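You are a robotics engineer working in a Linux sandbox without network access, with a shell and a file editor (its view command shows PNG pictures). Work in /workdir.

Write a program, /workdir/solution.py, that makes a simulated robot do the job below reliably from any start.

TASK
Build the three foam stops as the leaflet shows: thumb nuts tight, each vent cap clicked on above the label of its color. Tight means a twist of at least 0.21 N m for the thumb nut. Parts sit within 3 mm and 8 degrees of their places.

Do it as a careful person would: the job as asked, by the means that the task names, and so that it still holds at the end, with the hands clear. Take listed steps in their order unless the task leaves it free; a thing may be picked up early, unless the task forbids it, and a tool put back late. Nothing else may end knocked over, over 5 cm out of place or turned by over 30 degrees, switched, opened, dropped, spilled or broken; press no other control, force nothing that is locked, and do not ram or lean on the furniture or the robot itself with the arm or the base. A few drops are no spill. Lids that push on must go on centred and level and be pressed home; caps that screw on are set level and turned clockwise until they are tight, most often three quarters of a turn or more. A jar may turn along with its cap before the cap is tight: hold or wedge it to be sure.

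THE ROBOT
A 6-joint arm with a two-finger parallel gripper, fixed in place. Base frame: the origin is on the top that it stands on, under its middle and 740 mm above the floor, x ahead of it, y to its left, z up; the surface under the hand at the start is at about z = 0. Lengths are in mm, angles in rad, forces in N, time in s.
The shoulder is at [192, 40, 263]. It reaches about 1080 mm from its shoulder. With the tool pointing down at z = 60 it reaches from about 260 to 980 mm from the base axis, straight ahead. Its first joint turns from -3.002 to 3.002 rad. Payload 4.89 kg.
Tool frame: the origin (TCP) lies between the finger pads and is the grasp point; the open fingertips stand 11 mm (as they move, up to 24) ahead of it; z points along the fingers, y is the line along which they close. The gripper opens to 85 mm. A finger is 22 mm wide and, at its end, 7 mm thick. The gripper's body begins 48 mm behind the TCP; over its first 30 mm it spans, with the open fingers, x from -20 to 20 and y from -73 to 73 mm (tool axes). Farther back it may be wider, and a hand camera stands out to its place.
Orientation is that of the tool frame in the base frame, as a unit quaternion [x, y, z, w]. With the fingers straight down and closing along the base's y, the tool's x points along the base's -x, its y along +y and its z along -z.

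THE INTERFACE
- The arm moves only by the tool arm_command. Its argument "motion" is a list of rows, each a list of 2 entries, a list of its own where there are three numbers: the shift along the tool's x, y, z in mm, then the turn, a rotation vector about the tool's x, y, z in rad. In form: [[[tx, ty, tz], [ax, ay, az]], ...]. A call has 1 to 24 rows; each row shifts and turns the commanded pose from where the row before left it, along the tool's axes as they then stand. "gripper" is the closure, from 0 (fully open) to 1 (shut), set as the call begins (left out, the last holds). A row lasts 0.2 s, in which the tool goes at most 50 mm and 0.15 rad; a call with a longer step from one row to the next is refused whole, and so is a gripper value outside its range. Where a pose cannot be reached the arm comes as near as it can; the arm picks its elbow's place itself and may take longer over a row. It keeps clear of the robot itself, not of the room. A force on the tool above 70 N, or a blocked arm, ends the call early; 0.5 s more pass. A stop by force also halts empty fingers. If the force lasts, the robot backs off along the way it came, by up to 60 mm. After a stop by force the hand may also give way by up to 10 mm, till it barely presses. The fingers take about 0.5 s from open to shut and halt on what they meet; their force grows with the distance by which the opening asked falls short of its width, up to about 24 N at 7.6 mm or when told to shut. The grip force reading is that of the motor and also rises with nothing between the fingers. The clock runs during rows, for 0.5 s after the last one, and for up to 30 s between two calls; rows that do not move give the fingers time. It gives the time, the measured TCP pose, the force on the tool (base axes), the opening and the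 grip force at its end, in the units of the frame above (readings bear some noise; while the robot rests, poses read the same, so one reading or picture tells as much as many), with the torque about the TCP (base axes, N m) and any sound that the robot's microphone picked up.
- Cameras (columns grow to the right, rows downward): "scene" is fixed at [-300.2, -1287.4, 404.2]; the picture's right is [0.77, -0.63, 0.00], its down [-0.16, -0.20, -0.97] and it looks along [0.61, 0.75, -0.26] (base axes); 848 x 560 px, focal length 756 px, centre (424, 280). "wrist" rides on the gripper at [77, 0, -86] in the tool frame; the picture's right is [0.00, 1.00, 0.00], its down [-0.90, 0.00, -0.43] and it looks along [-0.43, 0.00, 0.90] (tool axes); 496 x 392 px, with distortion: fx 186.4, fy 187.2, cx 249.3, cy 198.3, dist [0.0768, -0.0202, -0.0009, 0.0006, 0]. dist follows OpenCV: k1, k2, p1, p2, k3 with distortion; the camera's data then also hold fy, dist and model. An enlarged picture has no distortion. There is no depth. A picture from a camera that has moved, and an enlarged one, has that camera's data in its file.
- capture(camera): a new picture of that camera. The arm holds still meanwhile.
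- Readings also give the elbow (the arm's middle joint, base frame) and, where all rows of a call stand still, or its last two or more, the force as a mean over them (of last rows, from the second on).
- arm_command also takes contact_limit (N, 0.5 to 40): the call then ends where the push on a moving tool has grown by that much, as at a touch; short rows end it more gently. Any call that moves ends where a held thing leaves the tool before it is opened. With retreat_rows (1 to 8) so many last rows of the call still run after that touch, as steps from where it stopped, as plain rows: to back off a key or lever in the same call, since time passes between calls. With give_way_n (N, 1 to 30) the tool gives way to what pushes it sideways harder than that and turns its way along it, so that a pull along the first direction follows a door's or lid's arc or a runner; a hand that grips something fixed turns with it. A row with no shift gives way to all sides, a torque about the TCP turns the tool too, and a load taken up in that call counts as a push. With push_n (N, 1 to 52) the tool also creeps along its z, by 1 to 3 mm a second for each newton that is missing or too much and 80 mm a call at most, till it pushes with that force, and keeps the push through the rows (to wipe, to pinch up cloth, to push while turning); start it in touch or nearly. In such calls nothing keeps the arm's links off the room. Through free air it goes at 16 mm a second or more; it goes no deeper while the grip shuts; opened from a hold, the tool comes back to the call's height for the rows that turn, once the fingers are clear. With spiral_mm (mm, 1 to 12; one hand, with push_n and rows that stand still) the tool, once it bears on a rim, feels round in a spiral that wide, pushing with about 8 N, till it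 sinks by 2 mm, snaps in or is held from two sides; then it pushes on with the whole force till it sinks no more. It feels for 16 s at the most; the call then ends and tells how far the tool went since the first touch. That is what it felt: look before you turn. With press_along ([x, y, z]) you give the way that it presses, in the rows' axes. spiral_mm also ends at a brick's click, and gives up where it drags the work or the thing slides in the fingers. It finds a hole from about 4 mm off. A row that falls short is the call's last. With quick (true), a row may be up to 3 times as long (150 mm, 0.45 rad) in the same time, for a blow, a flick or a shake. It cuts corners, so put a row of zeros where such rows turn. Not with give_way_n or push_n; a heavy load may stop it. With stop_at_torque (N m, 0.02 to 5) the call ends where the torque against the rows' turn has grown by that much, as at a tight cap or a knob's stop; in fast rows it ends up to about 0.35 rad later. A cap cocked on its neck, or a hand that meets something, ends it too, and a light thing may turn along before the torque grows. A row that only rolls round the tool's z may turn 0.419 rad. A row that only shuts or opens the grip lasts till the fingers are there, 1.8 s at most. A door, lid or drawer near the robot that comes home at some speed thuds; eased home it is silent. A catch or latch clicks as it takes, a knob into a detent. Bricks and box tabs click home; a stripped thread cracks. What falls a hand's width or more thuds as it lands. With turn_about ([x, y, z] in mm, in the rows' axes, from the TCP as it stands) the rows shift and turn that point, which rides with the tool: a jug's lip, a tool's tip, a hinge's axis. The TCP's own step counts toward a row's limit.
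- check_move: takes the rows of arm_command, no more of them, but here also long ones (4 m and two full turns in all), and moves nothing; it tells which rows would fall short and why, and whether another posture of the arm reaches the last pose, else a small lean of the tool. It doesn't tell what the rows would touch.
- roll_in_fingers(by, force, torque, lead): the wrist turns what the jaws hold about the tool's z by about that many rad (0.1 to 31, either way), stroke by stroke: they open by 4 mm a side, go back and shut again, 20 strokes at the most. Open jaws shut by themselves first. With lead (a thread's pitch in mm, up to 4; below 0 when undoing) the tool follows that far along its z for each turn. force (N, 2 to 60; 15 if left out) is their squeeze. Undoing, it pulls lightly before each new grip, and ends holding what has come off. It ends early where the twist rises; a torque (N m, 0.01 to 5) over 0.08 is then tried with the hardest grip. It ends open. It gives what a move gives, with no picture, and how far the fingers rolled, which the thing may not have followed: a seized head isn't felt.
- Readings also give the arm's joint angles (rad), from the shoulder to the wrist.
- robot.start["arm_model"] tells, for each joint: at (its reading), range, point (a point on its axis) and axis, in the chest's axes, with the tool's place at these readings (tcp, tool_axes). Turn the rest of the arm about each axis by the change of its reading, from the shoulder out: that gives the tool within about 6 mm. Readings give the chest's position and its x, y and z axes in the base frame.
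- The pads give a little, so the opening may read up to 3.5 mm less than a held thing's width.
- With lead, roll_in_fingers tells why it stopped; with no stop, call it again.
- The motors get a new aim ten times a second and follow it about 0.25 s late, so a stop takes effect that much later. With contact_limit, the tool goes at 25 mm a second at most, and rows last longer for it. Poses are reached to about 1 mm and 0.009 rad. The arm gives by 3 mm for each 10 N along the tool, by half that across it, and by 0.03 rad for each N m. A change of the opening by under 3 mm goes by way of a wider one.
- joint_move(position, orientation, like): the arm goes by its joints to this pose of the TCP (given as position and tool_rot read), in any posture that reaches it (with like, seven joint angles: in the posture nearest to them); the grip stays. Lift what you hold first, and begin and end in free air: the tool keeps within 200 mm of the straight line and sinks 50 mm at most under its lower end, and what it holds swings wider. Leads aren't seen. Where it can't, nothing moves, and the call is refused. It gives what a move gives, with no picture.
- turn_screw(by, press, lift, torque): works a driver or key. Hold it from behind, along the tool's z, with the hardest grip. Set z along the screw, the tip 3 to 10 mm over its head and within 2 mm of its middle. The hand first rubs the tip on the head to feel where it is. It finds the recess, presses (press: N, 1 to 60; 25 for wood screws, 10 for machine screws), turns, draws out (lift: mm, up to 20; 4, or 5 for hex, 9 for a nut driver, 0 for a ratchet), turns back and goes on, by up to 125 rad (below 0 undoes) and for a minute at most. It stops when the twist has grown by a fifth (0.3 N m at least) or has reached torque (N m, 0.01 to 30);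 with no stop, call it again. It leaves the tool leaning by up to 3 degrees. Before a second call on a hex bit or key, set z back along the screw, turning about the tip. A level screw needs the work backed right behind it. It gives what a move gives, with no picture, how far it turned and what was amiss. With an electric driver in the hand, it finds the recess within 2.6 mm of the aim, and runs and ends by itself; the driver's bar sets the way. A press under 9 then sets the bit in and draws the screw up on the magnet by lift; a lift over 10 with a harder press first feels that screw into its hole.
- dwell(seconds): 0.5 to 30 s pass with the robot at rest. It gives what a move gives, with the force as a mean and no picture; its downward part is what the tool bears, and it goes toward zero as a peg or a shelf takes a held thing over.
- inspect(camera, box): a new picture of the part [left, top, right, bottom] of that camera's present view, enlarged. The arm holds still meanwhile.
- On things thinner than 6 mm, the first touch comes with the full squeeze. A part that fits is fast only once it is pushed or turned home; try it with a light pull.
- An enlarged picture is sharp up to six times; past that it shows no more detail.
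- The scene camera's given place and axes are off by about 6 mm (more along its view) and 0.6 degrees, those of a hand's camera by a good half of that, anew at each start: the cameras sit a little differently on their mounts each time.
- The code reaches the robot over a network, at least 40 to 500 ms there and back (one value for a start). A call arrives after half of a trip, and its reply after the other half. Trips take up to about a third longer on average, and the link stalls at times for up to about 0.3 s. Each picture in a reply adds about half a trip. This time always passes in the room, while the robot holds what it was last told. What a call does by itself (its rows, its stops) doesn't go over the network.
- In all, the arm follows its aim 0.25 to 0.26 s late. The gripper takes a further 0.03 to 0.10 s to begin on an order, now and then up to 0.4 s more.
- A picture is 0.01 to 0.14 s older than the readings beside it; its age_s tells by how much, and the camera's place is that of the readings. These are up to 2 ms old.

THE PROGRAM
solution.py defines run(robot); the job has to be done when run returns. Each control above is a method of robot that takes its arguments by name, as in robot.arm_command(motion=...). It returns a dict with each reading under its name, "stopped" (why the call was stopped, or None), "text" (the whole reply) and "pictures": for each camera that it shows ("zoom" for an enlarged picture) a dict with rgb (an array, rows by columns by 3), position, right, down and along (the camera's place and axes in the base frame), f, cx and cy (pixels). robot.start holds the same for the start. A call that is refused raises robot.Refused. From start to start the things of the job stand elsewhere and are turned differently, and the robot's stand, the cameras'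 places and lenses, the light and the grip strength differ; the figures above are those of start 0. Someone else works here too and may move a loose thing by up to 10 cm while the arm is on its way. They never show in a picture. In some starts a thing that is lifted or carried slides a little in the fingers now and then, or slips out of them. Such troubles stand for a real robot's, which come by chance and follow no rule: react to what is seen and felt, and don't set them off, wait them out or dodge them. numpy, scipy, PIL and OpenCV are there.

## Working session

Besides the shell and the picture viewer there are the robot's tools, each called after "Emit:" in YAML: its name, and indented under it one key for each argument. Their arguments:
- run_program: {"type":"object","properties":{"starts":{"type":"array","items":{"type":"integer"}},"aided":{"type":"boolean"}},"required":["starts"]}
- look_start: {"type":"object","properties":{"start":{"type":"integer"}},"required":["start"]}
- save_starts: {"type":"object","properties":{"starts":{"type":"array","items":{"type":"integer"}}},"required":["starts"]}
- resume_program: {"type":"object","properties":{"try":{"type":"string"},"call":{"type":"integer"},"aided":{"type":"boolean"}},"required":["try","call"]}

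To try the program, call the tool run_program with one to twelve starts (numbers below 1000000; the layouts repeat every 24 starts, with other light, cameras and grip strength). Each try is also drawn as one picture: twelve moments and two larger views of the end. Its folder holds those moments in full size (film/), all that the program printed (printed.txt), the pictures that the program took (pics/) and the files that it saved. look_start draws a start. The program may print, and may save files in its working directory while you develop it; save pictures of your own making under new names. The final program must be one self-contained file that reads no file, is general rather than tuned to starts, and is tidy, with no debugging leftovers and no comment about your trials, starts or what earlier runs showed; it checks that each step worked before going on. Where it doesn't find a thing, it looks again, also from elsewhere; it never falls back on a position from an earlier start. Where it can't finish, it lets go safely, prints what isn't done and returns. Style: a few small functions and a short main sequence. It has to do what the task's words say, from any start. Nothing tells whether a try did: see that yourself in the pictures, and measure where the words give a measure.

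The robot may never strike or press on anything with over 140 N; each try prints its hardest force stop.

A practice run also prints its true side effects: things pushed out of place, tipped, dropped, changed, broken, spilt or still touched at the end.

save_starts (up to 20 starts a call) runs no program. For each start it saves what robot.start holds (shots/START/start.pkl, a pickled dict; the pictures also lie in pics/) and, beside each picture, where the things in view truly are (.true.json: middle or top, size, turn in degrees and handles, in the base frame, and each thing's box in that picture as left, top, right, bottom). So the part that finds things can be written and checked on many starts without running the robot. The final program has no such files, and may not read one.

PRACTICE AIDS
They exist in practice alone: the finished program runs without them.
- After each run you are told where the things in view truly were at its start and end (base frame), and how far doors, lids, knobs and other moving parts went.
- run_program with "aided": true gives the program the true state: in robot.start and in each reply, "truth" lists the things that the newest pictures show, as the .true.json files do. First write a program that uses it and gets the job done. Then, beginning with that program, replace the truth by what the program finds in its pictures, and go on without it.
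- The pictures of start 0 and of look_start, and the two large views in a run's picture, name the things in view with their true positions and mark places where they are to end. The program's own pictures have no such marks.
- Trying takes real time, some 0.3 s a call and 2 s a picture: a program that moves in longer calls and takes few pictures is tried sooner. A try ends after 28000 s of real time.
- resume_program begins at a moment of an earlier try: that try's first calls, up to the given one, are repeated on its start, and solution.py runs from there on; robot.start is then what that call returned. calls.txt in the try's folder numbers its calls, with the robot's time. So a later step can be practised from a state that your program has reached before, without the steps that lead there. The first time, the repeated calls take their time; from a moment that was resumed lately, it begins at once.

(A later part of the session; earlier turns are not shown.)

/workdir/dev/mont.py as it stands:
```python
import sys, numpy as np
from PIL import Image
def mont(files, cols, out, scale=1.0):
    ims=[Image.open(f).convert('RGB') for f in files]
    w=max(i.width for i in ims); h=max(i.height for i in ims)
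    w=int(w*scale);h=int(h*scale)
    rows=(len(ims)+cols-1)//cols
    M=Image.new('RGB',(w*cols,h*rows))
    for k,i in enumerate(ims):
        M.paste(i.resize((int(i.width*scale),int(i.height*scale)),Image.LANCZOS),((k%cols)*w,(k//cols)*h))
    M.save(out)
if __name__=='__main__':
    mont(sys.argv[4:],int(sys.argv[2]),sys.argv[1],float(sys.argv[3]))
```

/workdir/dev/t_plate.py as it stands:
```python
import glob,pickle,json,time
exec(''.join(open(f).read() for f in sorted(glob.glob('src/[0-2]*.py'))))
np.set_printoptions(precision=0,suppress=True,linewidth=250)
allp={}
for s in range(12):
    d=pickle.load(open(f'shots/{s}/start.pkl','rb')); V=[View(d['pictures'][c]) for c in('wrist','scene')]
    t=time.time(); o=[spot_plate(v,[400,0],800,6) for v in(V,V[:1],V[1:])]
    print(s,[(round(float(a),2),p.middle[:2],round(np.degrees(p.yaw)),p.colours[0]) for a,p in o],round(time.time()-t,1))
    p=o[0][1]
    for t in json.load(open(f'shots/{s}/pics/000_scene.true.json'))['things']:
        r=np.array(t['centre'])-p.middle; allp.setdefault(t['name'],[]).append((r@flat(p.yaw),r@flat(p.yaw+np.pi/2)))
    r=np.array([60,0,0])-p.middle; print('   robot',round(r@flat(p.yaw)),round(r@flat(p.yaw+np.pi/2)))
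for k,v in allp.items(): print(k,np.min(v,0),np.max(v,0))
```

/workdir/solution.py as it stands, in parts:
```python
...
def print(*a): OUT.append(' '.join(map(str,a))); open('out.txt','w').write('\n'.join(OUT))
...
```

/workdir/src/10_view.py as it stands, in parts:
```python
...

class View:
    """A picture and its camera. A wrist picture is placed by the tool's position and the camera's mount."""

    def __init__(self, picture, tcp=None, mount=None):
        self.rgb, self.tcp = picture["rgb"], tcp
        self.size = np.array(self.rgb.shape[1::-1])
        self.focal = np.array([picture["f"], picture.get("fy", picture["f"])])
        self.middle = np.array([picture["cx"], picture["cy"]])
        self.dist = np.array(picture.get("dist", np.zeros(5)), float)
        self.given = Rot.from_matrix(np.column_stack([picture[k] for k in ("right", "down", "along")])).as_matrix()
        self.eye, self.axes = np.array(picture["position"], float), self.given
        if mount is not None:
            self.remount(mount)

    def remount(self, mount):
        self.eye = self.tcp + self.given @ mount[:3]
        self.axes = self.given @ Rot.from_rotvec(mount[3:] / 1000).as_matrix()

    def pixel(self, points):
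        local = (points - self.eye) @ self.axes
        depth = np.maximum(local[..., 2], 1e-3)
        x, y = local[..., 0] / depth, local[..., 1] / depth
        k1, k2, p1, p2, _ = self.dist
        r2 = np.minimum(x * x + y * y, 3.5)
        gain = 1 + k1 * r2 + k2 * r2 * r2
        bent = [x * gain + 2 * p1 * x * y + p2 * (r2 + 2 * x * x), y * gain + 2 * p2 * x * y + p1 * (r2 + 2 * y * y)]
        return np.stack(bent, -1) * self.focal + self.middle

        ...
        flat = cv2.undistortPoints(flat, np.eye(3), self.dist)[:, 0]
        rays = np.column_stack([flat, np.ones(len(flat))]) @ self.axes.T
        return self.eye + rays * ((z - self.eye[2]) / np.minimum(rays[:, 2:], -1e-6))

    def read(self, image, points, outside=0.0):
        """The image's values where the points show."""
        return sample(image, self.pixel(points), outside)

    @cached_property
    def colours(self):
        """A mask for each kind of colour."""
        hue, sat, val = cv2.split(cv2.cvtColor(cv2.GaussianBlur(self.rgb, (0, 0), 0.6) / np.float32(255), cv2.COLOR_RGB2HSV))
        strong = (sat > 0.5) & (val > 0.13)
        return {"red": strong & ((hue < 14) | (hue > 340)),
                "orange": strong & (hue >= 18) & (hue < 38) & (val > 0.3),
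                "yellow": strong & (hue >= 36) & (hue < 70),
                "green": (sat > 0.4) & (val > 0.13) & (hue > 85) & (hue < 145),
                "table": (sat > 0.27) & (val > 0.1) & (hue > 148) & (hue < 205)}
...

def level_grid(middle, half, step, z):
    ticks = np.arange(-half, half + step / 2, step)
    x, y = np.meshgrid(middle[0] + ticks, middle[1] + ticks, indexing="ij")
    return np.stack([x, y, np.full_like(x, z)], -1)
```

Emit:
resume_program:
  try: "006_start0"
  call: 116
  aided: true

```text
start 0: the program ran to its end; ended at 407 s after 101 calls; force stops 2, the hardest at 97 N; side effects: none; picture: runs/007_start0/film.png
truly, at the start (base frame, mm): chamber seal middle [321.0, -804.0, 18.0], turned -92.0 degrees; float middle [352.0, -558.0, 18.0], turned -156.0 degrees; sight tube middle [71.0, -526.0, 40.0], turned 137.0 degrees; chamber head middle [37.0, -684.0, 11.0], turned -155.0 degrees; chamber seal middle [319.0, -874.0, 18.0], turned -92.0 degrees; float middle [340.0, -421.0, 18.0], turned -112.0 degrees; sight tube middle [152.0, -265.0, 40.0], turned -145.0 degrees; chamber head middle [181.0, -818.0, 11.0], turned 111.0 degrees; chamber seal middle [317.0, -944.0, 18.0], turned -92.0 degrees; float middle [253.0, -91.0, 18.0], turned 5.0 degrees; sight tube middle [458.0, -177.0, 40.0], turned -85.0 degrees; chamber head middle [276.0, -694.0, 11.0], turned -177.0 degrees; thumb nut middle [351.0, -713.0, 7.0], turned -94.0 degrees; orange vent cap middle [230.0, -293.0, 10.0], turned 151.0 degrees; thumb nut middle [125.0, -611.0, 7.0], turned -95.0 degrees; green vent cap middle [437.0, -476.0, 10.0], turned 66.0 degrees
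truly, at the end (base frame, mm): chamber seal middle [442.0, -546.0, 3.0], turned 38.0 degrees; float middle [205.0, -599.0, 68.0], turned -156.0 degrees; sight tube middle [204.0, -500.0, 83.0], turned 138.0 degrees; chamber head middle [37.0, -684.0, 11.0], turned -155.0 degrees; chamber seal middle [205.0, -500.0, 40.0], turned -170.0 degrees; float middle [447.0, -392.0, 13.0], turned 78.0 degrees; sight tube middle [152.0, -265.0, 40.0], turned -145.0 degrees; chamber head middle [181.0, -818.0, 11.0], turned 111.0 degrees; chamber seal middle [205.0, -402.0, 41.0], turned -169.0 degrees; float middle [214.0, -407.0, 176.0], turned 78.0 degrees; sight tube middle [458.0, -177.0, 40.0], turned -85.0 degrees; chamber head middle [205.0, -499.0, 126.0], turned -176.0 degrees; thumb nut middle [205.0, -500.0, 143.0], turned -119.0 degrees; orange vent cap middle [230.0, -293.0, 10.0], turned 151.0 degrees; thumb nut middle [125.0, -611.0, 7.0], turned -95.0 degrees; green vent cap middle [205.0, -500.0, 166.0], turned 67.0 degrees
```

```bash
cd /workdir; d=$(ls -d runs/* | tail -1); cat $d/out.txt; cd $d/pics; python3 /workdir/dev/mont.py /workdir/dev/m1.png 4 0.55 $(ls *zoom.png | tail -16)
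```

```text
grip ([70.9, -525.9, 80.6], [0.5, 0.4, -0.6], [-0.02, 0.0, 0.02], 46.3, 23.2) ['mean force: [0.39, -0.13, 0.13]']
tube [-0.54 -0.36 43.2 ] ([204.2, -500.2, 123.8], [0.8, 1.0, -0.5], [-0.02, 0.01, 0.0], 46.3, 23.5) ["stopped in row 18: the force on the tool changed by as much as was asked; the commanded pose now lies on the row's line, as far along as the tool got"]
push 15 [-0.88 -0.38 41.9 ] ([204.5, -500.7, 122.5], [0.2, 3.7, 11.6], [0.04, -0.01, -0.02], 46.3, 23.7) 163.6 ['mean force: [0.18, 3.23, 11.21]']
rel ([204.5, -500.5, 122.5], [-0.3, -0.4, 0.6], [0.0, -0.02, 0.01], 60.2, 0.0) ['mean force: [-0.27, 0.54, 0.01]']
up ([203.7, -499.9, 224.3], [0.1, -0.4, 0.2], [0.02, 0.01, 0.0], 60.2, 0.1) []
grip ([275.7, -694.4, 29.1], [0.2, 0.0, 3.1], [0.04, -0.04, 0.0], 50.8, 23.6) ['mean force: [0.18, 0.51, 2.65]']
above 5 (array([-0.07, -0.6 ,  0.5 ]), array([ 2., -2., -4.]))
down [ -0.91   0.84 113.9 ] ([203.7, -499.1, 143.0], [1.3, -3.0, 0.0], [-0.05, -0.05, 0.02], 50.8, 23.6) ["stopped in row 9: the force on the tool changed by as much as was asked; the commanded pose now lies on the row's line, as far along as the tool got"]
push 20 [ -0.97   0.43 111.1 ] ([203.7, -499.4, 140.2], [1.5, 1.1, 16.8], [0.03, -0.01, -0.02], 50.8, 22.6) 190.2 ['mean force: [2.07, -0.22, 12.01]']
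rel ([203.7, -499.4, 140.1], [0.2, 0.1, 0.3], [-0.01, -0.01, -0.01], 64.6, 0.0) ['mean force: [0.1, 0.05, -0.31]']
up ([204.1, -497.2, 224.8], [-1.4, 0.1, -0.8], [0.0, 0.01, -0.04], 64.6, 0.1) []
grip ([350.3, -713.0, 25.8], [0.1, -0.1, 0.8], [0.02, -0.02, 0.02], 28.5, 24.2) ['mean force: [0.04, 0.2, -0.18]']
above 1 (array([-0.15,  0.  ,  0.5 ]), array([0., 0., 2.]))
down [  0.5   -0.01 142.6 ] ([204.9, -499.8, 168.4], [-2.0, -3.1, 0.8], [0.02, -0.01, 0.01], 28.5, 23.7) ["stopped in row 5: the force on the tool changed by as much as was asked; the commanded pose now lies on the row's line, as far along as the tool got"]
push 5 [  0.34  -0.05 142.69] ([204.9, -499.9, 168.5], [-1.1, -3.7, 5.7], [-0.16, 0.0, 0.04], 28.5, 24.3) 214.8 ['mean force: [-1.42, -5.09, 3.96]']
roll [ -0.68   1.16 140.1 ] ([204.7, -499.5, 165.9], [-0.6, -0.2, -0.1], [0.01, 0.02, -0.04], 44.1, 0.1) 277.1 ['mean force: [0.04, -0.17, -0.63]', 'fingers rolled: 19.897', 'strokes: 7']
roll [ -0.09  -0.03 138.9 ] ([205.5, -500.3, 164.7], [-0.1, 0.0, 0.6], [0.0, 0.03, -0.01], 43.4, 0.1) 363.4 ['mean force: [-0.09, -0.02, -0.01]', 'fingers rolled: 18.972', 'strokes: 9']
roll [ -0.17   0.11 138.8 ] ([205.4, -500.4, 164.6], [-0.4, -0.2, -0.3], [-0.03, 0.04, -0.01], 42.8, 0.1) 376.7 ['mean force: [-0.06, 0.09, 0.11]', 'fingers rolled: 0.506', 'strokes: 2', 'stopped: the twist at the wrist rose to the torque asked for']
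rel ([205.4, -500.4, 164.6], [-0.6, -0.4, 0.0], [0.03, 0.03, 0.0], 45.0, 0.1) ['mean force: [0.2, -0.2, 0.07]']
up ([205.2, -501.1, 231.0], [0.8, 0.3, 1.0], [-0.02, -0.03, 0.03], 45.0, 0.0) []
grip ([437.3, -475.5, 28.0], [0.6, -0.3, 1.2], [0.01, 0.0, -0.04], 17.4, 23.5) ['mean force: [-0.09, -0.11, 0.02]']
above 2 (array([-0.12,  0.5 , -0.6 ]), array([ 4., -6., -6.]))
down [  0.29   0.36 157.4 ] ([205.5, -499.7, 185.4], [-0.7, -0.2, 3.0], [0.0, 0.0, -0.01], 17.4, 23.5) ["stopped in row 3: the force on the tool changed by as much as was asked; the commanded pose now lies on the row's line, as far along as the tool got"]
push 15 [ -0.06  -0.2  156.1 ] ([205.2, -500.2, 184.1], [-1.8, 0.4, 13.2], [0.06, 0.02, -0.01], 17.4, 23.5) 403.1 ['mean force: [-1.48, 0.77, 10.85]', 'heard: snap']
push 25 [  0.79   0.05 151.9 ] ([206.0, -499.9, 179.9], [-0.8, 1.9, 17.7], [0.04, 0.05, -0.02], 17.4, 23.3) 404.3 ['mean force: [-1.53, 1.95, 17.78]']
rel ([206.0, -499.8, 179.8], [-0.3, 0.0, 0.3], [-0.01, -0.01, -0.03], 36.0, 0.2) ['mean force: [-0.2, 0.0, 0.3]']
up ([207.3, -499.9, 222.8], [0.5, 0.2, 0.2], [-0.03, -0.02, -0.01], 35.3, 0.0) []
```

View /workdir/dev/m1.png

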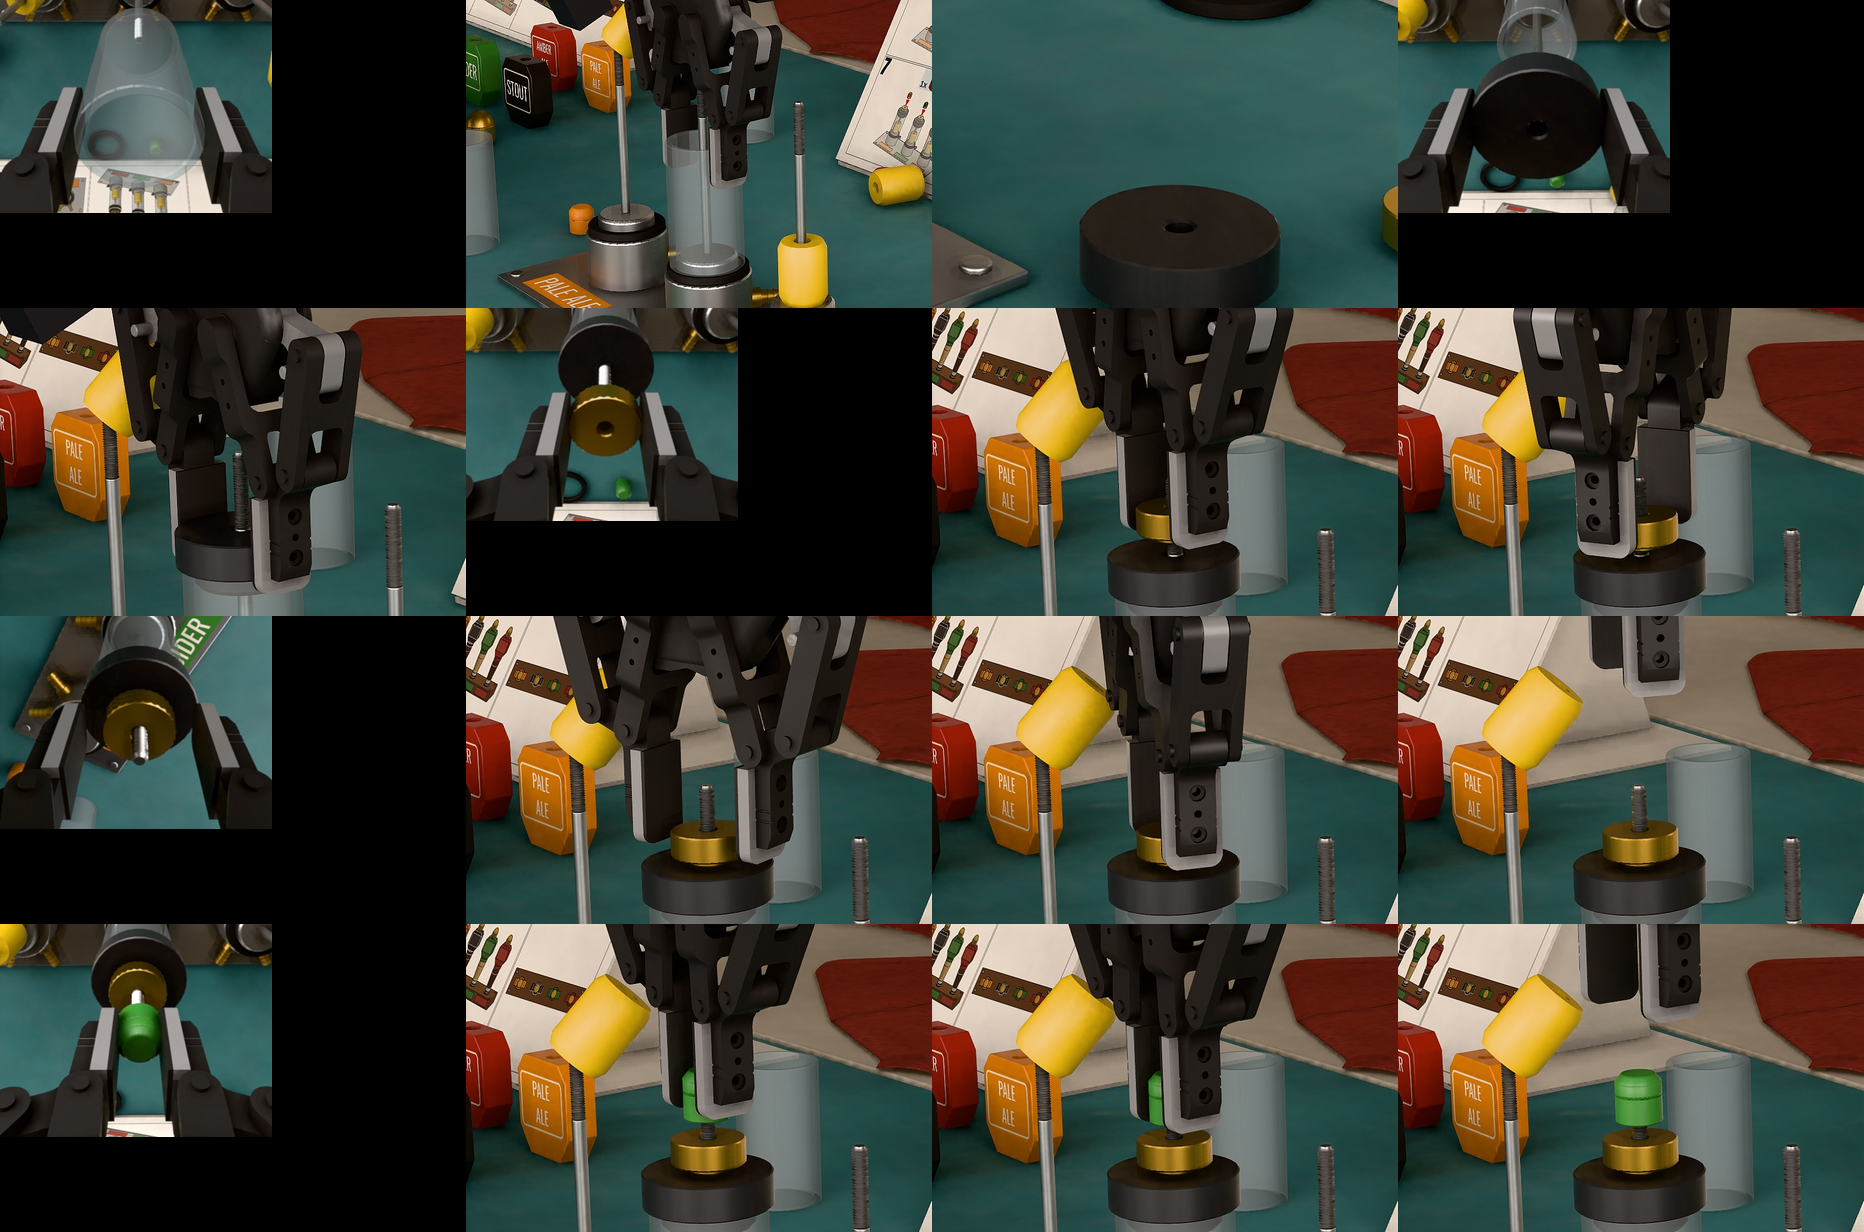

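```bash
cd /workdir
python3 - <<'EOF'
import sys; sys.path.insert(0,'/workdir/dev')
from lib0 import *
import glob
rows=[];rhs=[]
for f in('runs/004_start0/log.pkl','runs/006_start0/log.pkl','runs/007_start0/log.pkl'):
    for l in pickle.load(open(f,'rb')):
        if l['cam']=='wrist':
            p=l['pic'];A=np.column_stack([p['right'],p['down'],p['along']]); rows.append(np.hstack([A,np.eye(3)])); rhs.append(p['position']-l['p'])
M=np.vstack(rows); b=np.concatenate(rhs); x=np.linalg.lstsq(M,b,rcond=None)[0]; print(x); print((M@x-b).reshape(-1,3).T)
EOF
```

```text
[  -0.15  -32.26 -110.92    0.94    0.56   -0.74]
[[-0.15 -0.15 -0.03 -0.03 -0.25 -0.25  0.03  0.03 -0.05 -0.05  0.11  0.11  0.11  0.11 -0.04 -0.04 -0.01 -0.01 -0.01 -0.01 -0.04  0.16 -0.13  0.26 -0.05  0.18  0.02 -0.07  0.01 -0.06  0.25]
 [ 0.08  0.08  0.    0.   -0.01 -0.01  0.03  0.03  0.01  0.01  0.08  0.08 -0.13 -0.14 -0.07 -0.07  0.15  0.15  0.13  0.13  0.35 -0.39 -0.01  0.13 -0.34 -0.07  0.11 -0.13 -0.21 -0.05  0.09]
 [ 0.05  0.05  0.2   0.2  -0.08 -0.08  0.2   0.2   0.13  0.13 -0.03 -0.03  0.03  0.03 -0.23 -0.23  0.07  0.07  0.07  0.07 -0.1  -0.06 -0.06 -0.04 -0.25 -0.15 -0.24 -0.25 -0.09 -0.09  0.5 ]]
```

```bash
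cd /workdir; cat > src/00_head.py <<'EOF'
"""Builds the three foam stops: seals, floats, sight tubes, heads, thumb nuts, vent caps.

Lengths are in mm, angles in rad. A tool orientation is given by its heading (the side that the hand camera is on)
and its lean (which raises that side, so that a rod passes beside the palm).
"""
from dataclasses import dataclass
from functools import cached_property
from itertools import permutations, product

import cv2
import numpy as np
from scipy import ndimage
from scipy.optimize import least_squares
from scipy.spatial.transform import Rotation as Rot

UP = np.array([0.0, 0.0, 1.0])
STILL = [[0, 0, 0], [0, 0, 0]]

SHOULDER = np.array([60.0, 0.0, 263.0])
UPPER_ARM, FOREARM, SIDE_OFFSET, WRIST_LINK, TOOL_LENGTH = 425.0, 392.0, 134.0, 100.0, 242.0
CAMERA, CAMERA_PITCH = np.array([77.0, 0.0, -86.0]), 0.445
CARRY_Z = 250.0

PITCH, LABEL_SIZE, LABEL_Z, LABEL_TO_ROD = 98.0, (74.0, 26.0), 3.0, 48.0
LABEL_COLOURS = ("red", "green", "orange")
ROD_TOP = 166.0


class Unfinished(Exception):
    pass


def flat(angle):
    return np.stack([np.cos(angle), np.sin(angle), np.zeros_like(angle)], -1)


def wrap(angle):
    return (angle + np.pi) % (2 * np.pi) - np.pi


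def unit(vectors):
    return vectors / np.linalg.norm(vectors, axis=-1, keepdims=True)


def gap(a, b):
    """The distance across the table."""
    return np.linalg.norm((a - b)[..., :2], axis=-1)

EOF
cat > src/05_arm.py <<'EOF'

# ---------------------------------------------------------------- the arm

def orientation(heading, lean):
    upright = np.column_stack([flat(heading), flat(heading - np.pi / 2), -UP])
    return upright @ Rot.from_rotvec([0, lean, 0]).as_matrix()


def heading_and_lean(axes):
    return np.arctan2(axes[0, 1], -axes[1, 1]), np.arctan2(axes[2, 0], -axes[2, 2])


def finger_reach(opening):
    """How far the fingertips stand ahead of the TCP."""
    return 24 - 54 * (1 - np.sqrt(1 - (max(opening / 2 - 5, 0) / 57) ** 2))


def posture(tcp, axes):
    """The arm's azimuth, its wrist roll and balls (x, y, z, radius) round its links; None if it is out of reach."""
    wrist = tcp - TOOL_LENGTH * axes[:, 2] - SHOULDER
    if np.hypot(*wrist[:2]) < SIDE_OFFSET + 50:
        return None
    azimuth = np.arctan2(wrist[1], wrist[0]) - np.arcsin(SIDE_OFFSET / np.hypot(*wrist[:2]))
    side = flat(azimuth + np.pi / 2)
    link = unit(np.cross(axes[:, 2], side))
    roll = np.arctan2(np.cross(axes[:, 0], link) @ axes[:, 2], -link @ axes[:, 0])
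    knuckle = wrist - WRIST_LINK * link - SIDE_OFFSET * side
    span = np.linalg.norm(knuckle)
    if not 150 < span < UPPER_ARM + FOREARM - 2 or abs(roll) > 2.88:
        return None
    along = (span ** 2 + UPPER_ARM ** 2 - FOREARM ** 2) / (2 * span)
    elbow = (along * knuckle + np.sqrt(UPPER_ARM ** 2 - along ** 2) * np.cross(knuckle, side)) / span
    links = [(elbow / 2 + 138 * side, elbow + 138 * side, 58), (elbow, knuckle, 48), (knuckle, knuckle + 40 * side, 58),
             (knuckle + 130 * side, wrist, 50), (wrist, wrist + 115 * axes[:, 2], 42)]
    balls = [[*(SHOULDER + point), radius] for a, b, radius in links for point in np.linspace(a, b, 8)]
    return azimuth, roll, np.array(balls)


def hand_points(opening):
    """Points all over the fingers, their links, the palm, the camera and the box opposite, in the tool's frame."""
    pad, tip = opening / 2, finger_reach(opening)
    boxes = [(-11, 11, pad, pad + 7, tip - 22, tip), (-12, 12, pad, pad + 14, tip - 42, tip - 24),
             (-15, 15, pad, max(pad + 32, 50), tip - 70, tip - 44), (-20, 20, 0, 70, -110, -62),
             (-20, 20, 0, 25, -60, -48), (65, 101, 0, 15, -120, -90), (-57, -34, 0, 25, -130, -92)]
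    half = np.array([point for box in boxes for point in product(
        *[np.linspace(a, b, int((b - a) / 12) + 2) for a, b in zip(box[::2], box[1::2])])])
    return np.vstack([half, half * [1, -1, 1]])


class Arm:
    """Moves the tool. It keeps the commanded pose itself, as each reading is a millimetre or so off it."""

    def __init__(self, robot):
        self.robot = robot
        self.heard = []
        self.note(robot.start, fresh=True)

    def note(self, reply, fresh=False):
        self.reply, self.opening = reply, reply["opening"]
        self.tcp, self.axes = np.array(reply["position"]), Rot.from_quat(reply["tool_rot"]).as_matrix()
        self.heard += [line for line in reply["text"].splitlines() if line.startswith("heard")]
        if fresh or reply["stopped"] or np.linalg.norm(self.aim - self.tcp) > 4:
            self.aim, self.aim_axes = self.tcp, self.axes
        self.aim = self.aim + 0.2 * (self.tcp - self.aim)
        self.aim_axes = self.aim_axes @ Rot.from_rotvec(0.2 * Rot.from_matrix(self.aim_axes.T @ self.axes).as_rotvec()).as_matrix()
        return reply

    def follow(self, poses, step=48.0, **options):
        """Goes through the poses; tells whether it got to the last one without a stop."""
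        rows, (tcp, axes) = [], (self.aim, self.aim_axes)
        for goal, goal_axes in poses:
            turn = Rot.from_matrix(axes.T @ goal_axes).as_rotvec()
            count = int(max(np.linalg.norm(goal - tcp) / step, np.linalg.norm(turn) / 0.145)) + 1
            shift, turn = (goal - tcp) / count, turn / count
            for _ in range(count):
                row = [(axes.T @ shift).tolist(), turn.tolist()]
                tcp, axes = tcp + shift, axes @ Rot.from_rotvec(turn).as_matrix()
                rows.append((row, tcp, axes))
        for first in range(0, len(rows), 24):
            batch = rows[first:first + 24]
            self.aim, self.aim_axes = batch[-1][1:]
            if self.note(self.robot.arm_command(motion=[row[0] for row in batch], **options))["stopped"]:
                return False
        return True

    def line(self, goal, axes=None, **options):
        return self.follow([(goal, self.aim_axes if axes is None else axes)], **options)

    def travel(self, goal, axes, height=CARRY_Z, **options):
        """Up to the height, round the base at that height, and straight down to the goal."""
        ends = [(np.array([*tcp[:2], max(tcp[2], height)]), turn) for tcp, turn in ((self.aim, self.aim_axes), (goal, axes))]
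        polar = []
        for tcp, turn in ends:
            wrist = tcp - TOOL_LENGTH * turn[:, 2] - SHOULDER
            bearing, (heading, lean) = np.arctan2(wrist[1], wrist[0]), heading_and_lean(turn)
            azimuth = bearing - np.arcsin(min(SIDE_OFFSET / np.hypot(*wrist[:2]), 1))
            polar.append([bearing, np.hypot(*wrist[:2]), tcp[2], azimuth + np.pi + wrap(heading - azimuth - np.pi), lean])
        poses = []
        sweep = np.abs(np.subtract(*polar)) @ [max(polar[0][1], polar[1][1]) / 60, 1 / 60, 1 / 60, 5, 5]
        for bearing, radius, z, heading, lean in np.linspace(*polar, int(sweep) + 2):
            turn = orientation(heading, lean)
            poses.append(((SHOULDER + radius * flat(bearing) + TOOL_LENGTH * turn[:, 2]) * [1, 1, 0] + z * UP, turn))
        return self.follow(poses + [(goal, axes)], **options)

    def grip(self, opening):
        self.note(self.robot.arm_command(motion=[STILL], gripper=closure(opening)))

    def push(self, force, **options):
        """Presses straight down with this force."""
        down = (self.axes.T @ -UP).tolist()
        self.note(self.robot.arm_command(motion=[STILL] * 4, push_n=force, press_along=down, **options), fresh=True)


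def closure(opening):
    return float(np.clip(1 - opening / 85, 0, 1))

EOF
python3 - <<'EOF'
s=open('/workdir/src/10_view.py').read()
a=s.index('class View'); b=s.index('    def pixel')
s=s[:a]+'''class View:
    """A picture and its camera."""

    def __init__(self, picture):
        self.rgb = picture["rgb"]
        self.size = np.array(self.rgb.shape[1::-1])
        self.focal = np.array([picture["f"], picture.get("fy", picture["f"])])
        self.middle = np.array([picture["cx"], picture["cy"]])
        self.dist = np.array(picture.get("dist", np.zeros(5)), float)
        axes = Rot.from_matrix(np.column_stack([picture[k] for k in ("right", "down", "along")])).as_matrix()
        self.eye, self.axes = self.given = np.array(picture["position"], float), axes

    def remount(self, mount):
        """Corrects the given place: a shift and a turn (mrad) on the mount, and a shift in the base frame."""
        eye, axes = self.given
        self.eye, self.axes = eye + axes @ mount[:3] + mount[6:], axes @ Rot.from_rotvec(mount[3:6] / 1000).as_matrix()
        return self

'''+s[b:]
s=s.replace('''    @cached_property
    def colours''','''    def shows(self, points):
        """Which points are in the picture and not behind the open hand."""
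        local = (points - self.eye) @ self.axes
        x, y = np.moveaxis(local[..., :2] / np.maximum(local[..., 2:], 1e-3), -1, 0)
        inside = np.all(abs(self.pixel(points) - self.size / 2) < self.size / 2 - 1, -1)
        return inside & ((y < 0.16) | ((abs(x) < 0.34) & (y < 0.7)))

    @cached_property
    def colours''')
s=s.replace('''def level_grid''','''def edge_planes(view, image, points, outward, tangents, span):
    """Seeks the image's steepest fall within span of each point. Gives the planes from the eye through these edges
    (their normals, in the camera's axes) and how clear each edge is."""
    offsets = np.linspace(-span, span, 41)
    profiles = view.read(image, points[:, None] + outward[:, None] * offsets[:, None], np.nan)
    fall = np.nan_to_num(-ndimage.gaussian_filter1d(profiles, 1.5, axis=1, order=1))
    peak = fall.argmax(1)[:, None]
    weights = np.maximum(fall - 0.5 * fall.max(1, keepdims=True), 0) * (abs(np.arange(41) - peak) < 10) + 1e-12
    found = points + outward * ((weights * offsets).sum(1) / weights.sum(1))[:, None]
    clear = (np.maximum(fall, 0) * (abs(offsets - offsets[peak]) < 1.6)).sum(1) * (abs(peak[:, 0] - 20) < 19)
    return unit(np.cross(found - view.eye, tangents)) @ view.axes, clear


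def off_planes(view, planes, points):
    return (planes * ((points - view.eye) @ view.axes)).sum(-1)


def level_grid''')
open('/workdir/src/10_view.py','w').write(s)
EOF
cat > src/20_plate.py <<'EOF'


# ---------------------------------------------------------------- the base plate

@dataclass
class Plate:
    middle: np.ndarray      # of the middle label
    yaw: float              # of the row; the rods stand to its left
    colours: tuple

    def point(self, along, across, z=0.0):
        """A place by the plate's own axes; z counts from the table."""
        return self.middle + along * flat(self.yaw) + across * flat(self.yaw + np.pi / 2) + (z - LABEL_Z) * UP

    def rod(self, station):
        return self.point((station - 1) * PITCH, LABEL_TO_ROD)

    def label_edges(self):
        """Points on the labels' edges and their outward directions."""
        length, width = LABEL_SIZE
        rim = [(t * length, s * width / 2, s * np.pi / 2) for s in (-1, 1) for t in np.linspace(-0.42, 0.42, 10)]
        rim += [(s * length / 2, t * width, np.arccos(s)) for s in (-1, 1) for t in np.linspace(-0.35, 0.35, 8)]
        along, across, angle = np.array([(a + k * PITCH, b, c) for k in (-1, 0, 1) for a, b, c in rim]).T
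        return self.point(along[:, None], across[:, None], LABEL_Z), flat(self.yaw + angle)


def spot_plate(views, middle, half, step):
    """The place where three labels in a row show best, and its score from 0 to 1."""
    grid = level_grid(middle, half, step, LABEL_Z)
    maps = {c: np.max([view.read(view.colours[c], grid) for view in views], 0) for c in LABEL_COLOURS + ("table",)}
    size, best = len(grid), (-1.0, None)
    for degrees in np.arange(0, 360, step / 2):
        turn = cv2.getRotationMatrix2D((size / 2 - 0.5,) * 2, -degrees, 1)
        turned = {c: cv2.warpAffine(image, turn, (size, size)) for c, image in maps.items()}

        def cover(colour, along, across, length, width):
            mean = cv2.blur(turned[colour], (int(width / step) | 1, int(length / step) | 1))
            return np.roll(mean, (-round(along / step), -round(across / step)), (0, 1))
        label = {(c, k): np.clip(2 * cover(c, k * PITCH, 0, *LABEL_SIZE) - 2 * cover(c, k * PITCH, 0, 100, 70), 0, 1) ** 0.5
                 for c in LABEL_COLOURS for k in (-1, 0, 1)}
        bare = cover("table", 0, -50, 280, 40) - cover("table", 0, 50, 280, 60)
        for order in permutations(LABEL_COLOURS):
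            score = (sum(label[c, k - 1] for k, c in enumerate(order)) + bare) / 4
            if score.max() > best[0]:
                along, across = (np.array(np.unravel_index(score.argmax(), score.shape)) - (size - 1) / 2) * step
                plate = Plate(grid.mean((0, 1)), np.radians(degrees), order)
                best = (score.max(), Plate(plate.point(along, across, LABEL_Z), plate.yaw, order))
    return best


def calibrate(views, tcps, plate):
    """Fits the plate's place and the hand camera's mount to the labels' edges; also gives the share that fits."""
    lever = np.vstack([np.hstack([view.given[1], np.eye(3)]) for view in views])
    shift = np.linalg.lstsq(lever, np.ravel([tcp - view.given[0] for view, tcp in zip(views, tcps)]), rcond=None)[0][3:]
    vivid = [np.ptp(view.rgb, axis=2) for view in views]

    def model(x):
        for view in views:
            view.remount(np.r_[x[4:], shift])
        return Plate(x[:3], x[3] / 100, plate.colours)

    x = np.r_[plate.middle, plate.yaw * 100, np.zeros(6)]
    for span in (9, 7, 5, 3, 2.5):
        points, outward = model(x).label_edges()
        edges = [edge_planes(v, image, points, outward, np.cross(outward, UP), span) for v, image in zip(views, vivid)]

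        def misses(x):
            rim = model(x).label_edges()[0]
            return np.concatenate([off_planes(v, planes, rim)[clear > 20] for v, (planes, clear) in zip(views, edges)])
        x = least_squares(lambda x: np.r_[misses(x), x[4:] / 30], x, loss="cauchy", f_scale=span / 8).x
    return model(x), np.r_[x[4:], shift], np.sum(abs(misses(x)) < 0.6) / (len(points) * len(views))
EOF
cat > src/40_eyes.py <<'EOF'


# ---------------------------------------------------------------- looking

class Eyes:
    """Takes pictures with the hand camera."""

    def __init__(self, arm):
        self.arm, self.mount = arm, np.zeros(9)
        self.lens = arm.robot.start["pictures"]["wrist"]
        self.held = arm.axes.T @ View(self.lens).axes

    def wide(self):
        return View(self.arm.robot.capture(camera="wrist")["pictures"]["wrist"]).remount(self.mount)

    def close(self, points):
        """An enlarged picture that holds these points."""
        view = View(self.lens)
        view.given = self.arm.tcp + self.arm.axes @ CAMERA, self.arm.axes @ self.held
        pixels = view.remount(self.mount).pixel(points)
        low, high = pixels.min(0), pixels.max(0)
        half = view.size / 2 * np.clip(((high - low + 16) / view.size).max(), 1 / 5, 1)
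        middle = np.clip((low + high) / 2, half, view.size - half)
        reply = self.arm.robot.inspect(camera="wrist", box=np.r_[middle - half, middle + half].tolist())
        return View(reply["pictures"]["zoom"]).remount(self.mount)

    def stand(self, eye, heading, lean):
        """Brings the open hand's camera as near to this place and heading as the arm reaches."""
        outward = unit((eye - SHOULDER) * [1, 1, 0])
        for slide, swing in sorted(product(range(-400, 301, 20), np.arange(-1.5, 1.6, 0.25)), key=lambda o: abs(o[0]) / 200 + abs(o[1])):
            axes = orientation(heading + swing, lean)
            tcp = eye + slide * outward - axes @ CAMERA
            if gap(tcp, SHOULDER) > 300 and all(posture(tcp + shift * outward, axes) for shift in (-30, 30)):
                return self.arm.travel(tcp, axes, gripper=0.0)
        return False


def find_plate(eyes):
    """Finds the plate in the first pictures, and makes sure from above; looks from elsewhere if need be."""
    views = [View(picture) for picture in eyes.arm.robot.start["pictures"].values()]
    bearing = np.arctan2(*(eyes.arm.tcp - SHOULDER)[1::-1])
    for swing in (0, 0.6, -0.6, 1.2, -1.2):
        if swing:
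            eyes.stand(SHOULDER + 450 * flat(bearing + swing) + 220 * UP, bearing + swing + np.pi, 0.0)
            views = [eyes.wide(), View(eyes.arm.robot.capture(camera="scene")["pictures"]["scene"])]
        score, plate = spot_plate(views, SHOULDER, 1000, 7)
        if score > 0.5:
            eyes.stand(plate.point(0, -70, 380), plate.yaw + np.pi / 2, CAMERA_PITCH)
            score, plate = spot_plate([eyes.wide()], plate.middle, 260, 2)
            if score > 0.7:
                return plate
    raise Unfinished("the plate with its three labels was not found")


def tour(eyes, plate):
    """Looks at the table round the plate from several sides, and calibrates on the labels in these views."""
    wides, closes, tcps = [], [], []
    for along, across, heading, lean, z in ((0, -70, 1.57, 0.45, 360), (230, -90, 2.2, 0.45, 420), (300, 130, -0.3, 0.0, 420),
                                            (170, 250, -1.9, 0.45, 420), (0, 170, 1.57, 0.0, 370), (-190, 250, -1.2, 0.45, 420),
                                            (-270, 110, 3.4, 0.0, 420), (-200, -90, 0.9, 0.45, 420)):
        if eyes.stand(plate.point(along, across, z), plate.yaw + heading, lean):
            wides.append(eyes.wide())
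            rim = plate.label_edges()[0]
            if wides[-1].shows(rim).mean() > 0.6:
                closes.append(eyes.close(rim))
                tcps.append(eyes.arm.tcp)
    plate, eyes.mount, share = calibrate(closes, tcps, plate)
    return plate, [view.remount(eyes.mount) for view in wides], share
EOF
cat > dev/hook.py <<'EOF'

import pickle, time
class Spy:
    """dev: logs every call"""
    def __init__(s,robot): s.r=robot; s.start=robot.start; s.Refused=robot.Refused; s.L=[('start',{},robot.start)]; s.out=[]; s.clock=0
    def __getattr__(s,name):
        def call(**kw):
            r=getattr(s.r,name)(**kw); s.L.append((name,kw,r)); s.clock=r.get('clock',s.clock)
            return r
        return call
    def save(s):
        pickle.dump(s.L,open('log.pkl','wb')); open('out.txt','w').write('\n'.join(s.out)+'\n')
SPY=None
def log(*a):
    np.set_printoptions(precision=1,suppress=True,linewidth=250)
    SPY.out.append(f'[{len(SPY.L)-1} {SPY.clock:.0f}s] '+' '.join(f'{x:.2f}' if isinstance(x,float) else str(x) for x in a))
def spied(main):
    def run(robot):
        global SPY; SPY=Spy(robot)
        try: main(SPY)
        finally: SPY.save()
    return run
EOF
cat > dev/e2.py <<'EOF'
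@spied
def run(robot):
    arm=Arm(robot); eyes=Eyes(arm)
    plate=find_plate(eyes); log('coarse',plate)
    plate,views,share=tour(eyes,plate); log(plate.middle,np.degrees(plate.yaw),eyes.mount,share,[plate.rod(k) for k in range(3)])
    seen=set()
    for t in robot.start['truth']:
        P=np.array(t['centre']); n=t['name']
        if n in seen or not 330<gap(P,SHOULDER)<900: continue
        seen.add(n); lean=.5 if ('seal' in n or 'float' in n) else 0
        b=np.arctan2(*(P-SHOULDER)[1::-1])
        for h in (b+np.pi,b+2,b-2,b+1,b-1,b+.5):
            R=orientation(h,lean); p=np.array([P[0],P[1],t['foot_top_z'][1]+(75 if 'tube' not in n else 55)]); po=posture(p,R)
            if po and posture(p+UP*150,R) and (po[2][:,2]-po[2][:,3])[:32].min()>185 and min(gap(p,plate.rod(k)) for k in range(3))>120:
                arm.travel(p,R,gripper=closure(t['size'][0]+16)); r=t['size'][0]/2+12
                eyes.close(P+np.array(list(product((-r,r),(-r,r),(-t['size'][2]/2,t['size'][2]/2))))); log('hover',n,P,arm.tcp-p); break
        else: seen.remove(n)
EOF
cat src/*.py dev/hook.py dev/e2.py > solution.py; sed -i 's/spot_plate(v,\[400,0\],800,6)/spot_plate(v,SHOULDER,1000,7)/; s/for v in(V,V\[:1\],V\[1:\])/for v in(V,)/; s/^    r=np.array(\[60.*//' dev/t_plate.py; python3 dev/t_plate.py | head -12
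```

```text
0 [(0.96, array([ 154., -525.]), 270, 'orange')] 1.2
1 [(0.84, array([ 155., -497.]), 270, 'orange')] 1.1
2 [(0.96, array([ 541., -242.]), 315, 'orange')] 1.2
3 [(0.95, array([ 457., -172.]), 312, 'orange')] 1.2
4 [(0.94, array([ 531., -321.]), 315, 'orange')] 1.2
5 [(0.83, array([ 531., -331.]), 315, 'orange')] 1.2
6 [(0.98, array([ 393., -103.]), 315, 'orange')] 1.2
7 [(0.98, array([649., 211.]), 0, 'orange')] 1.2
8 [(0.95, array([ 531., -312.]), 318, 'orange')] 1.3
9 [(0.94, array([ 205., -343.]), 270, 'orange')] 1.3
10 [(0.96, array([470., 172.]), 224, 'orange')] 1.2
11 [(0.94, array([593., 148.]), 0, 'orange')] 1.3
```

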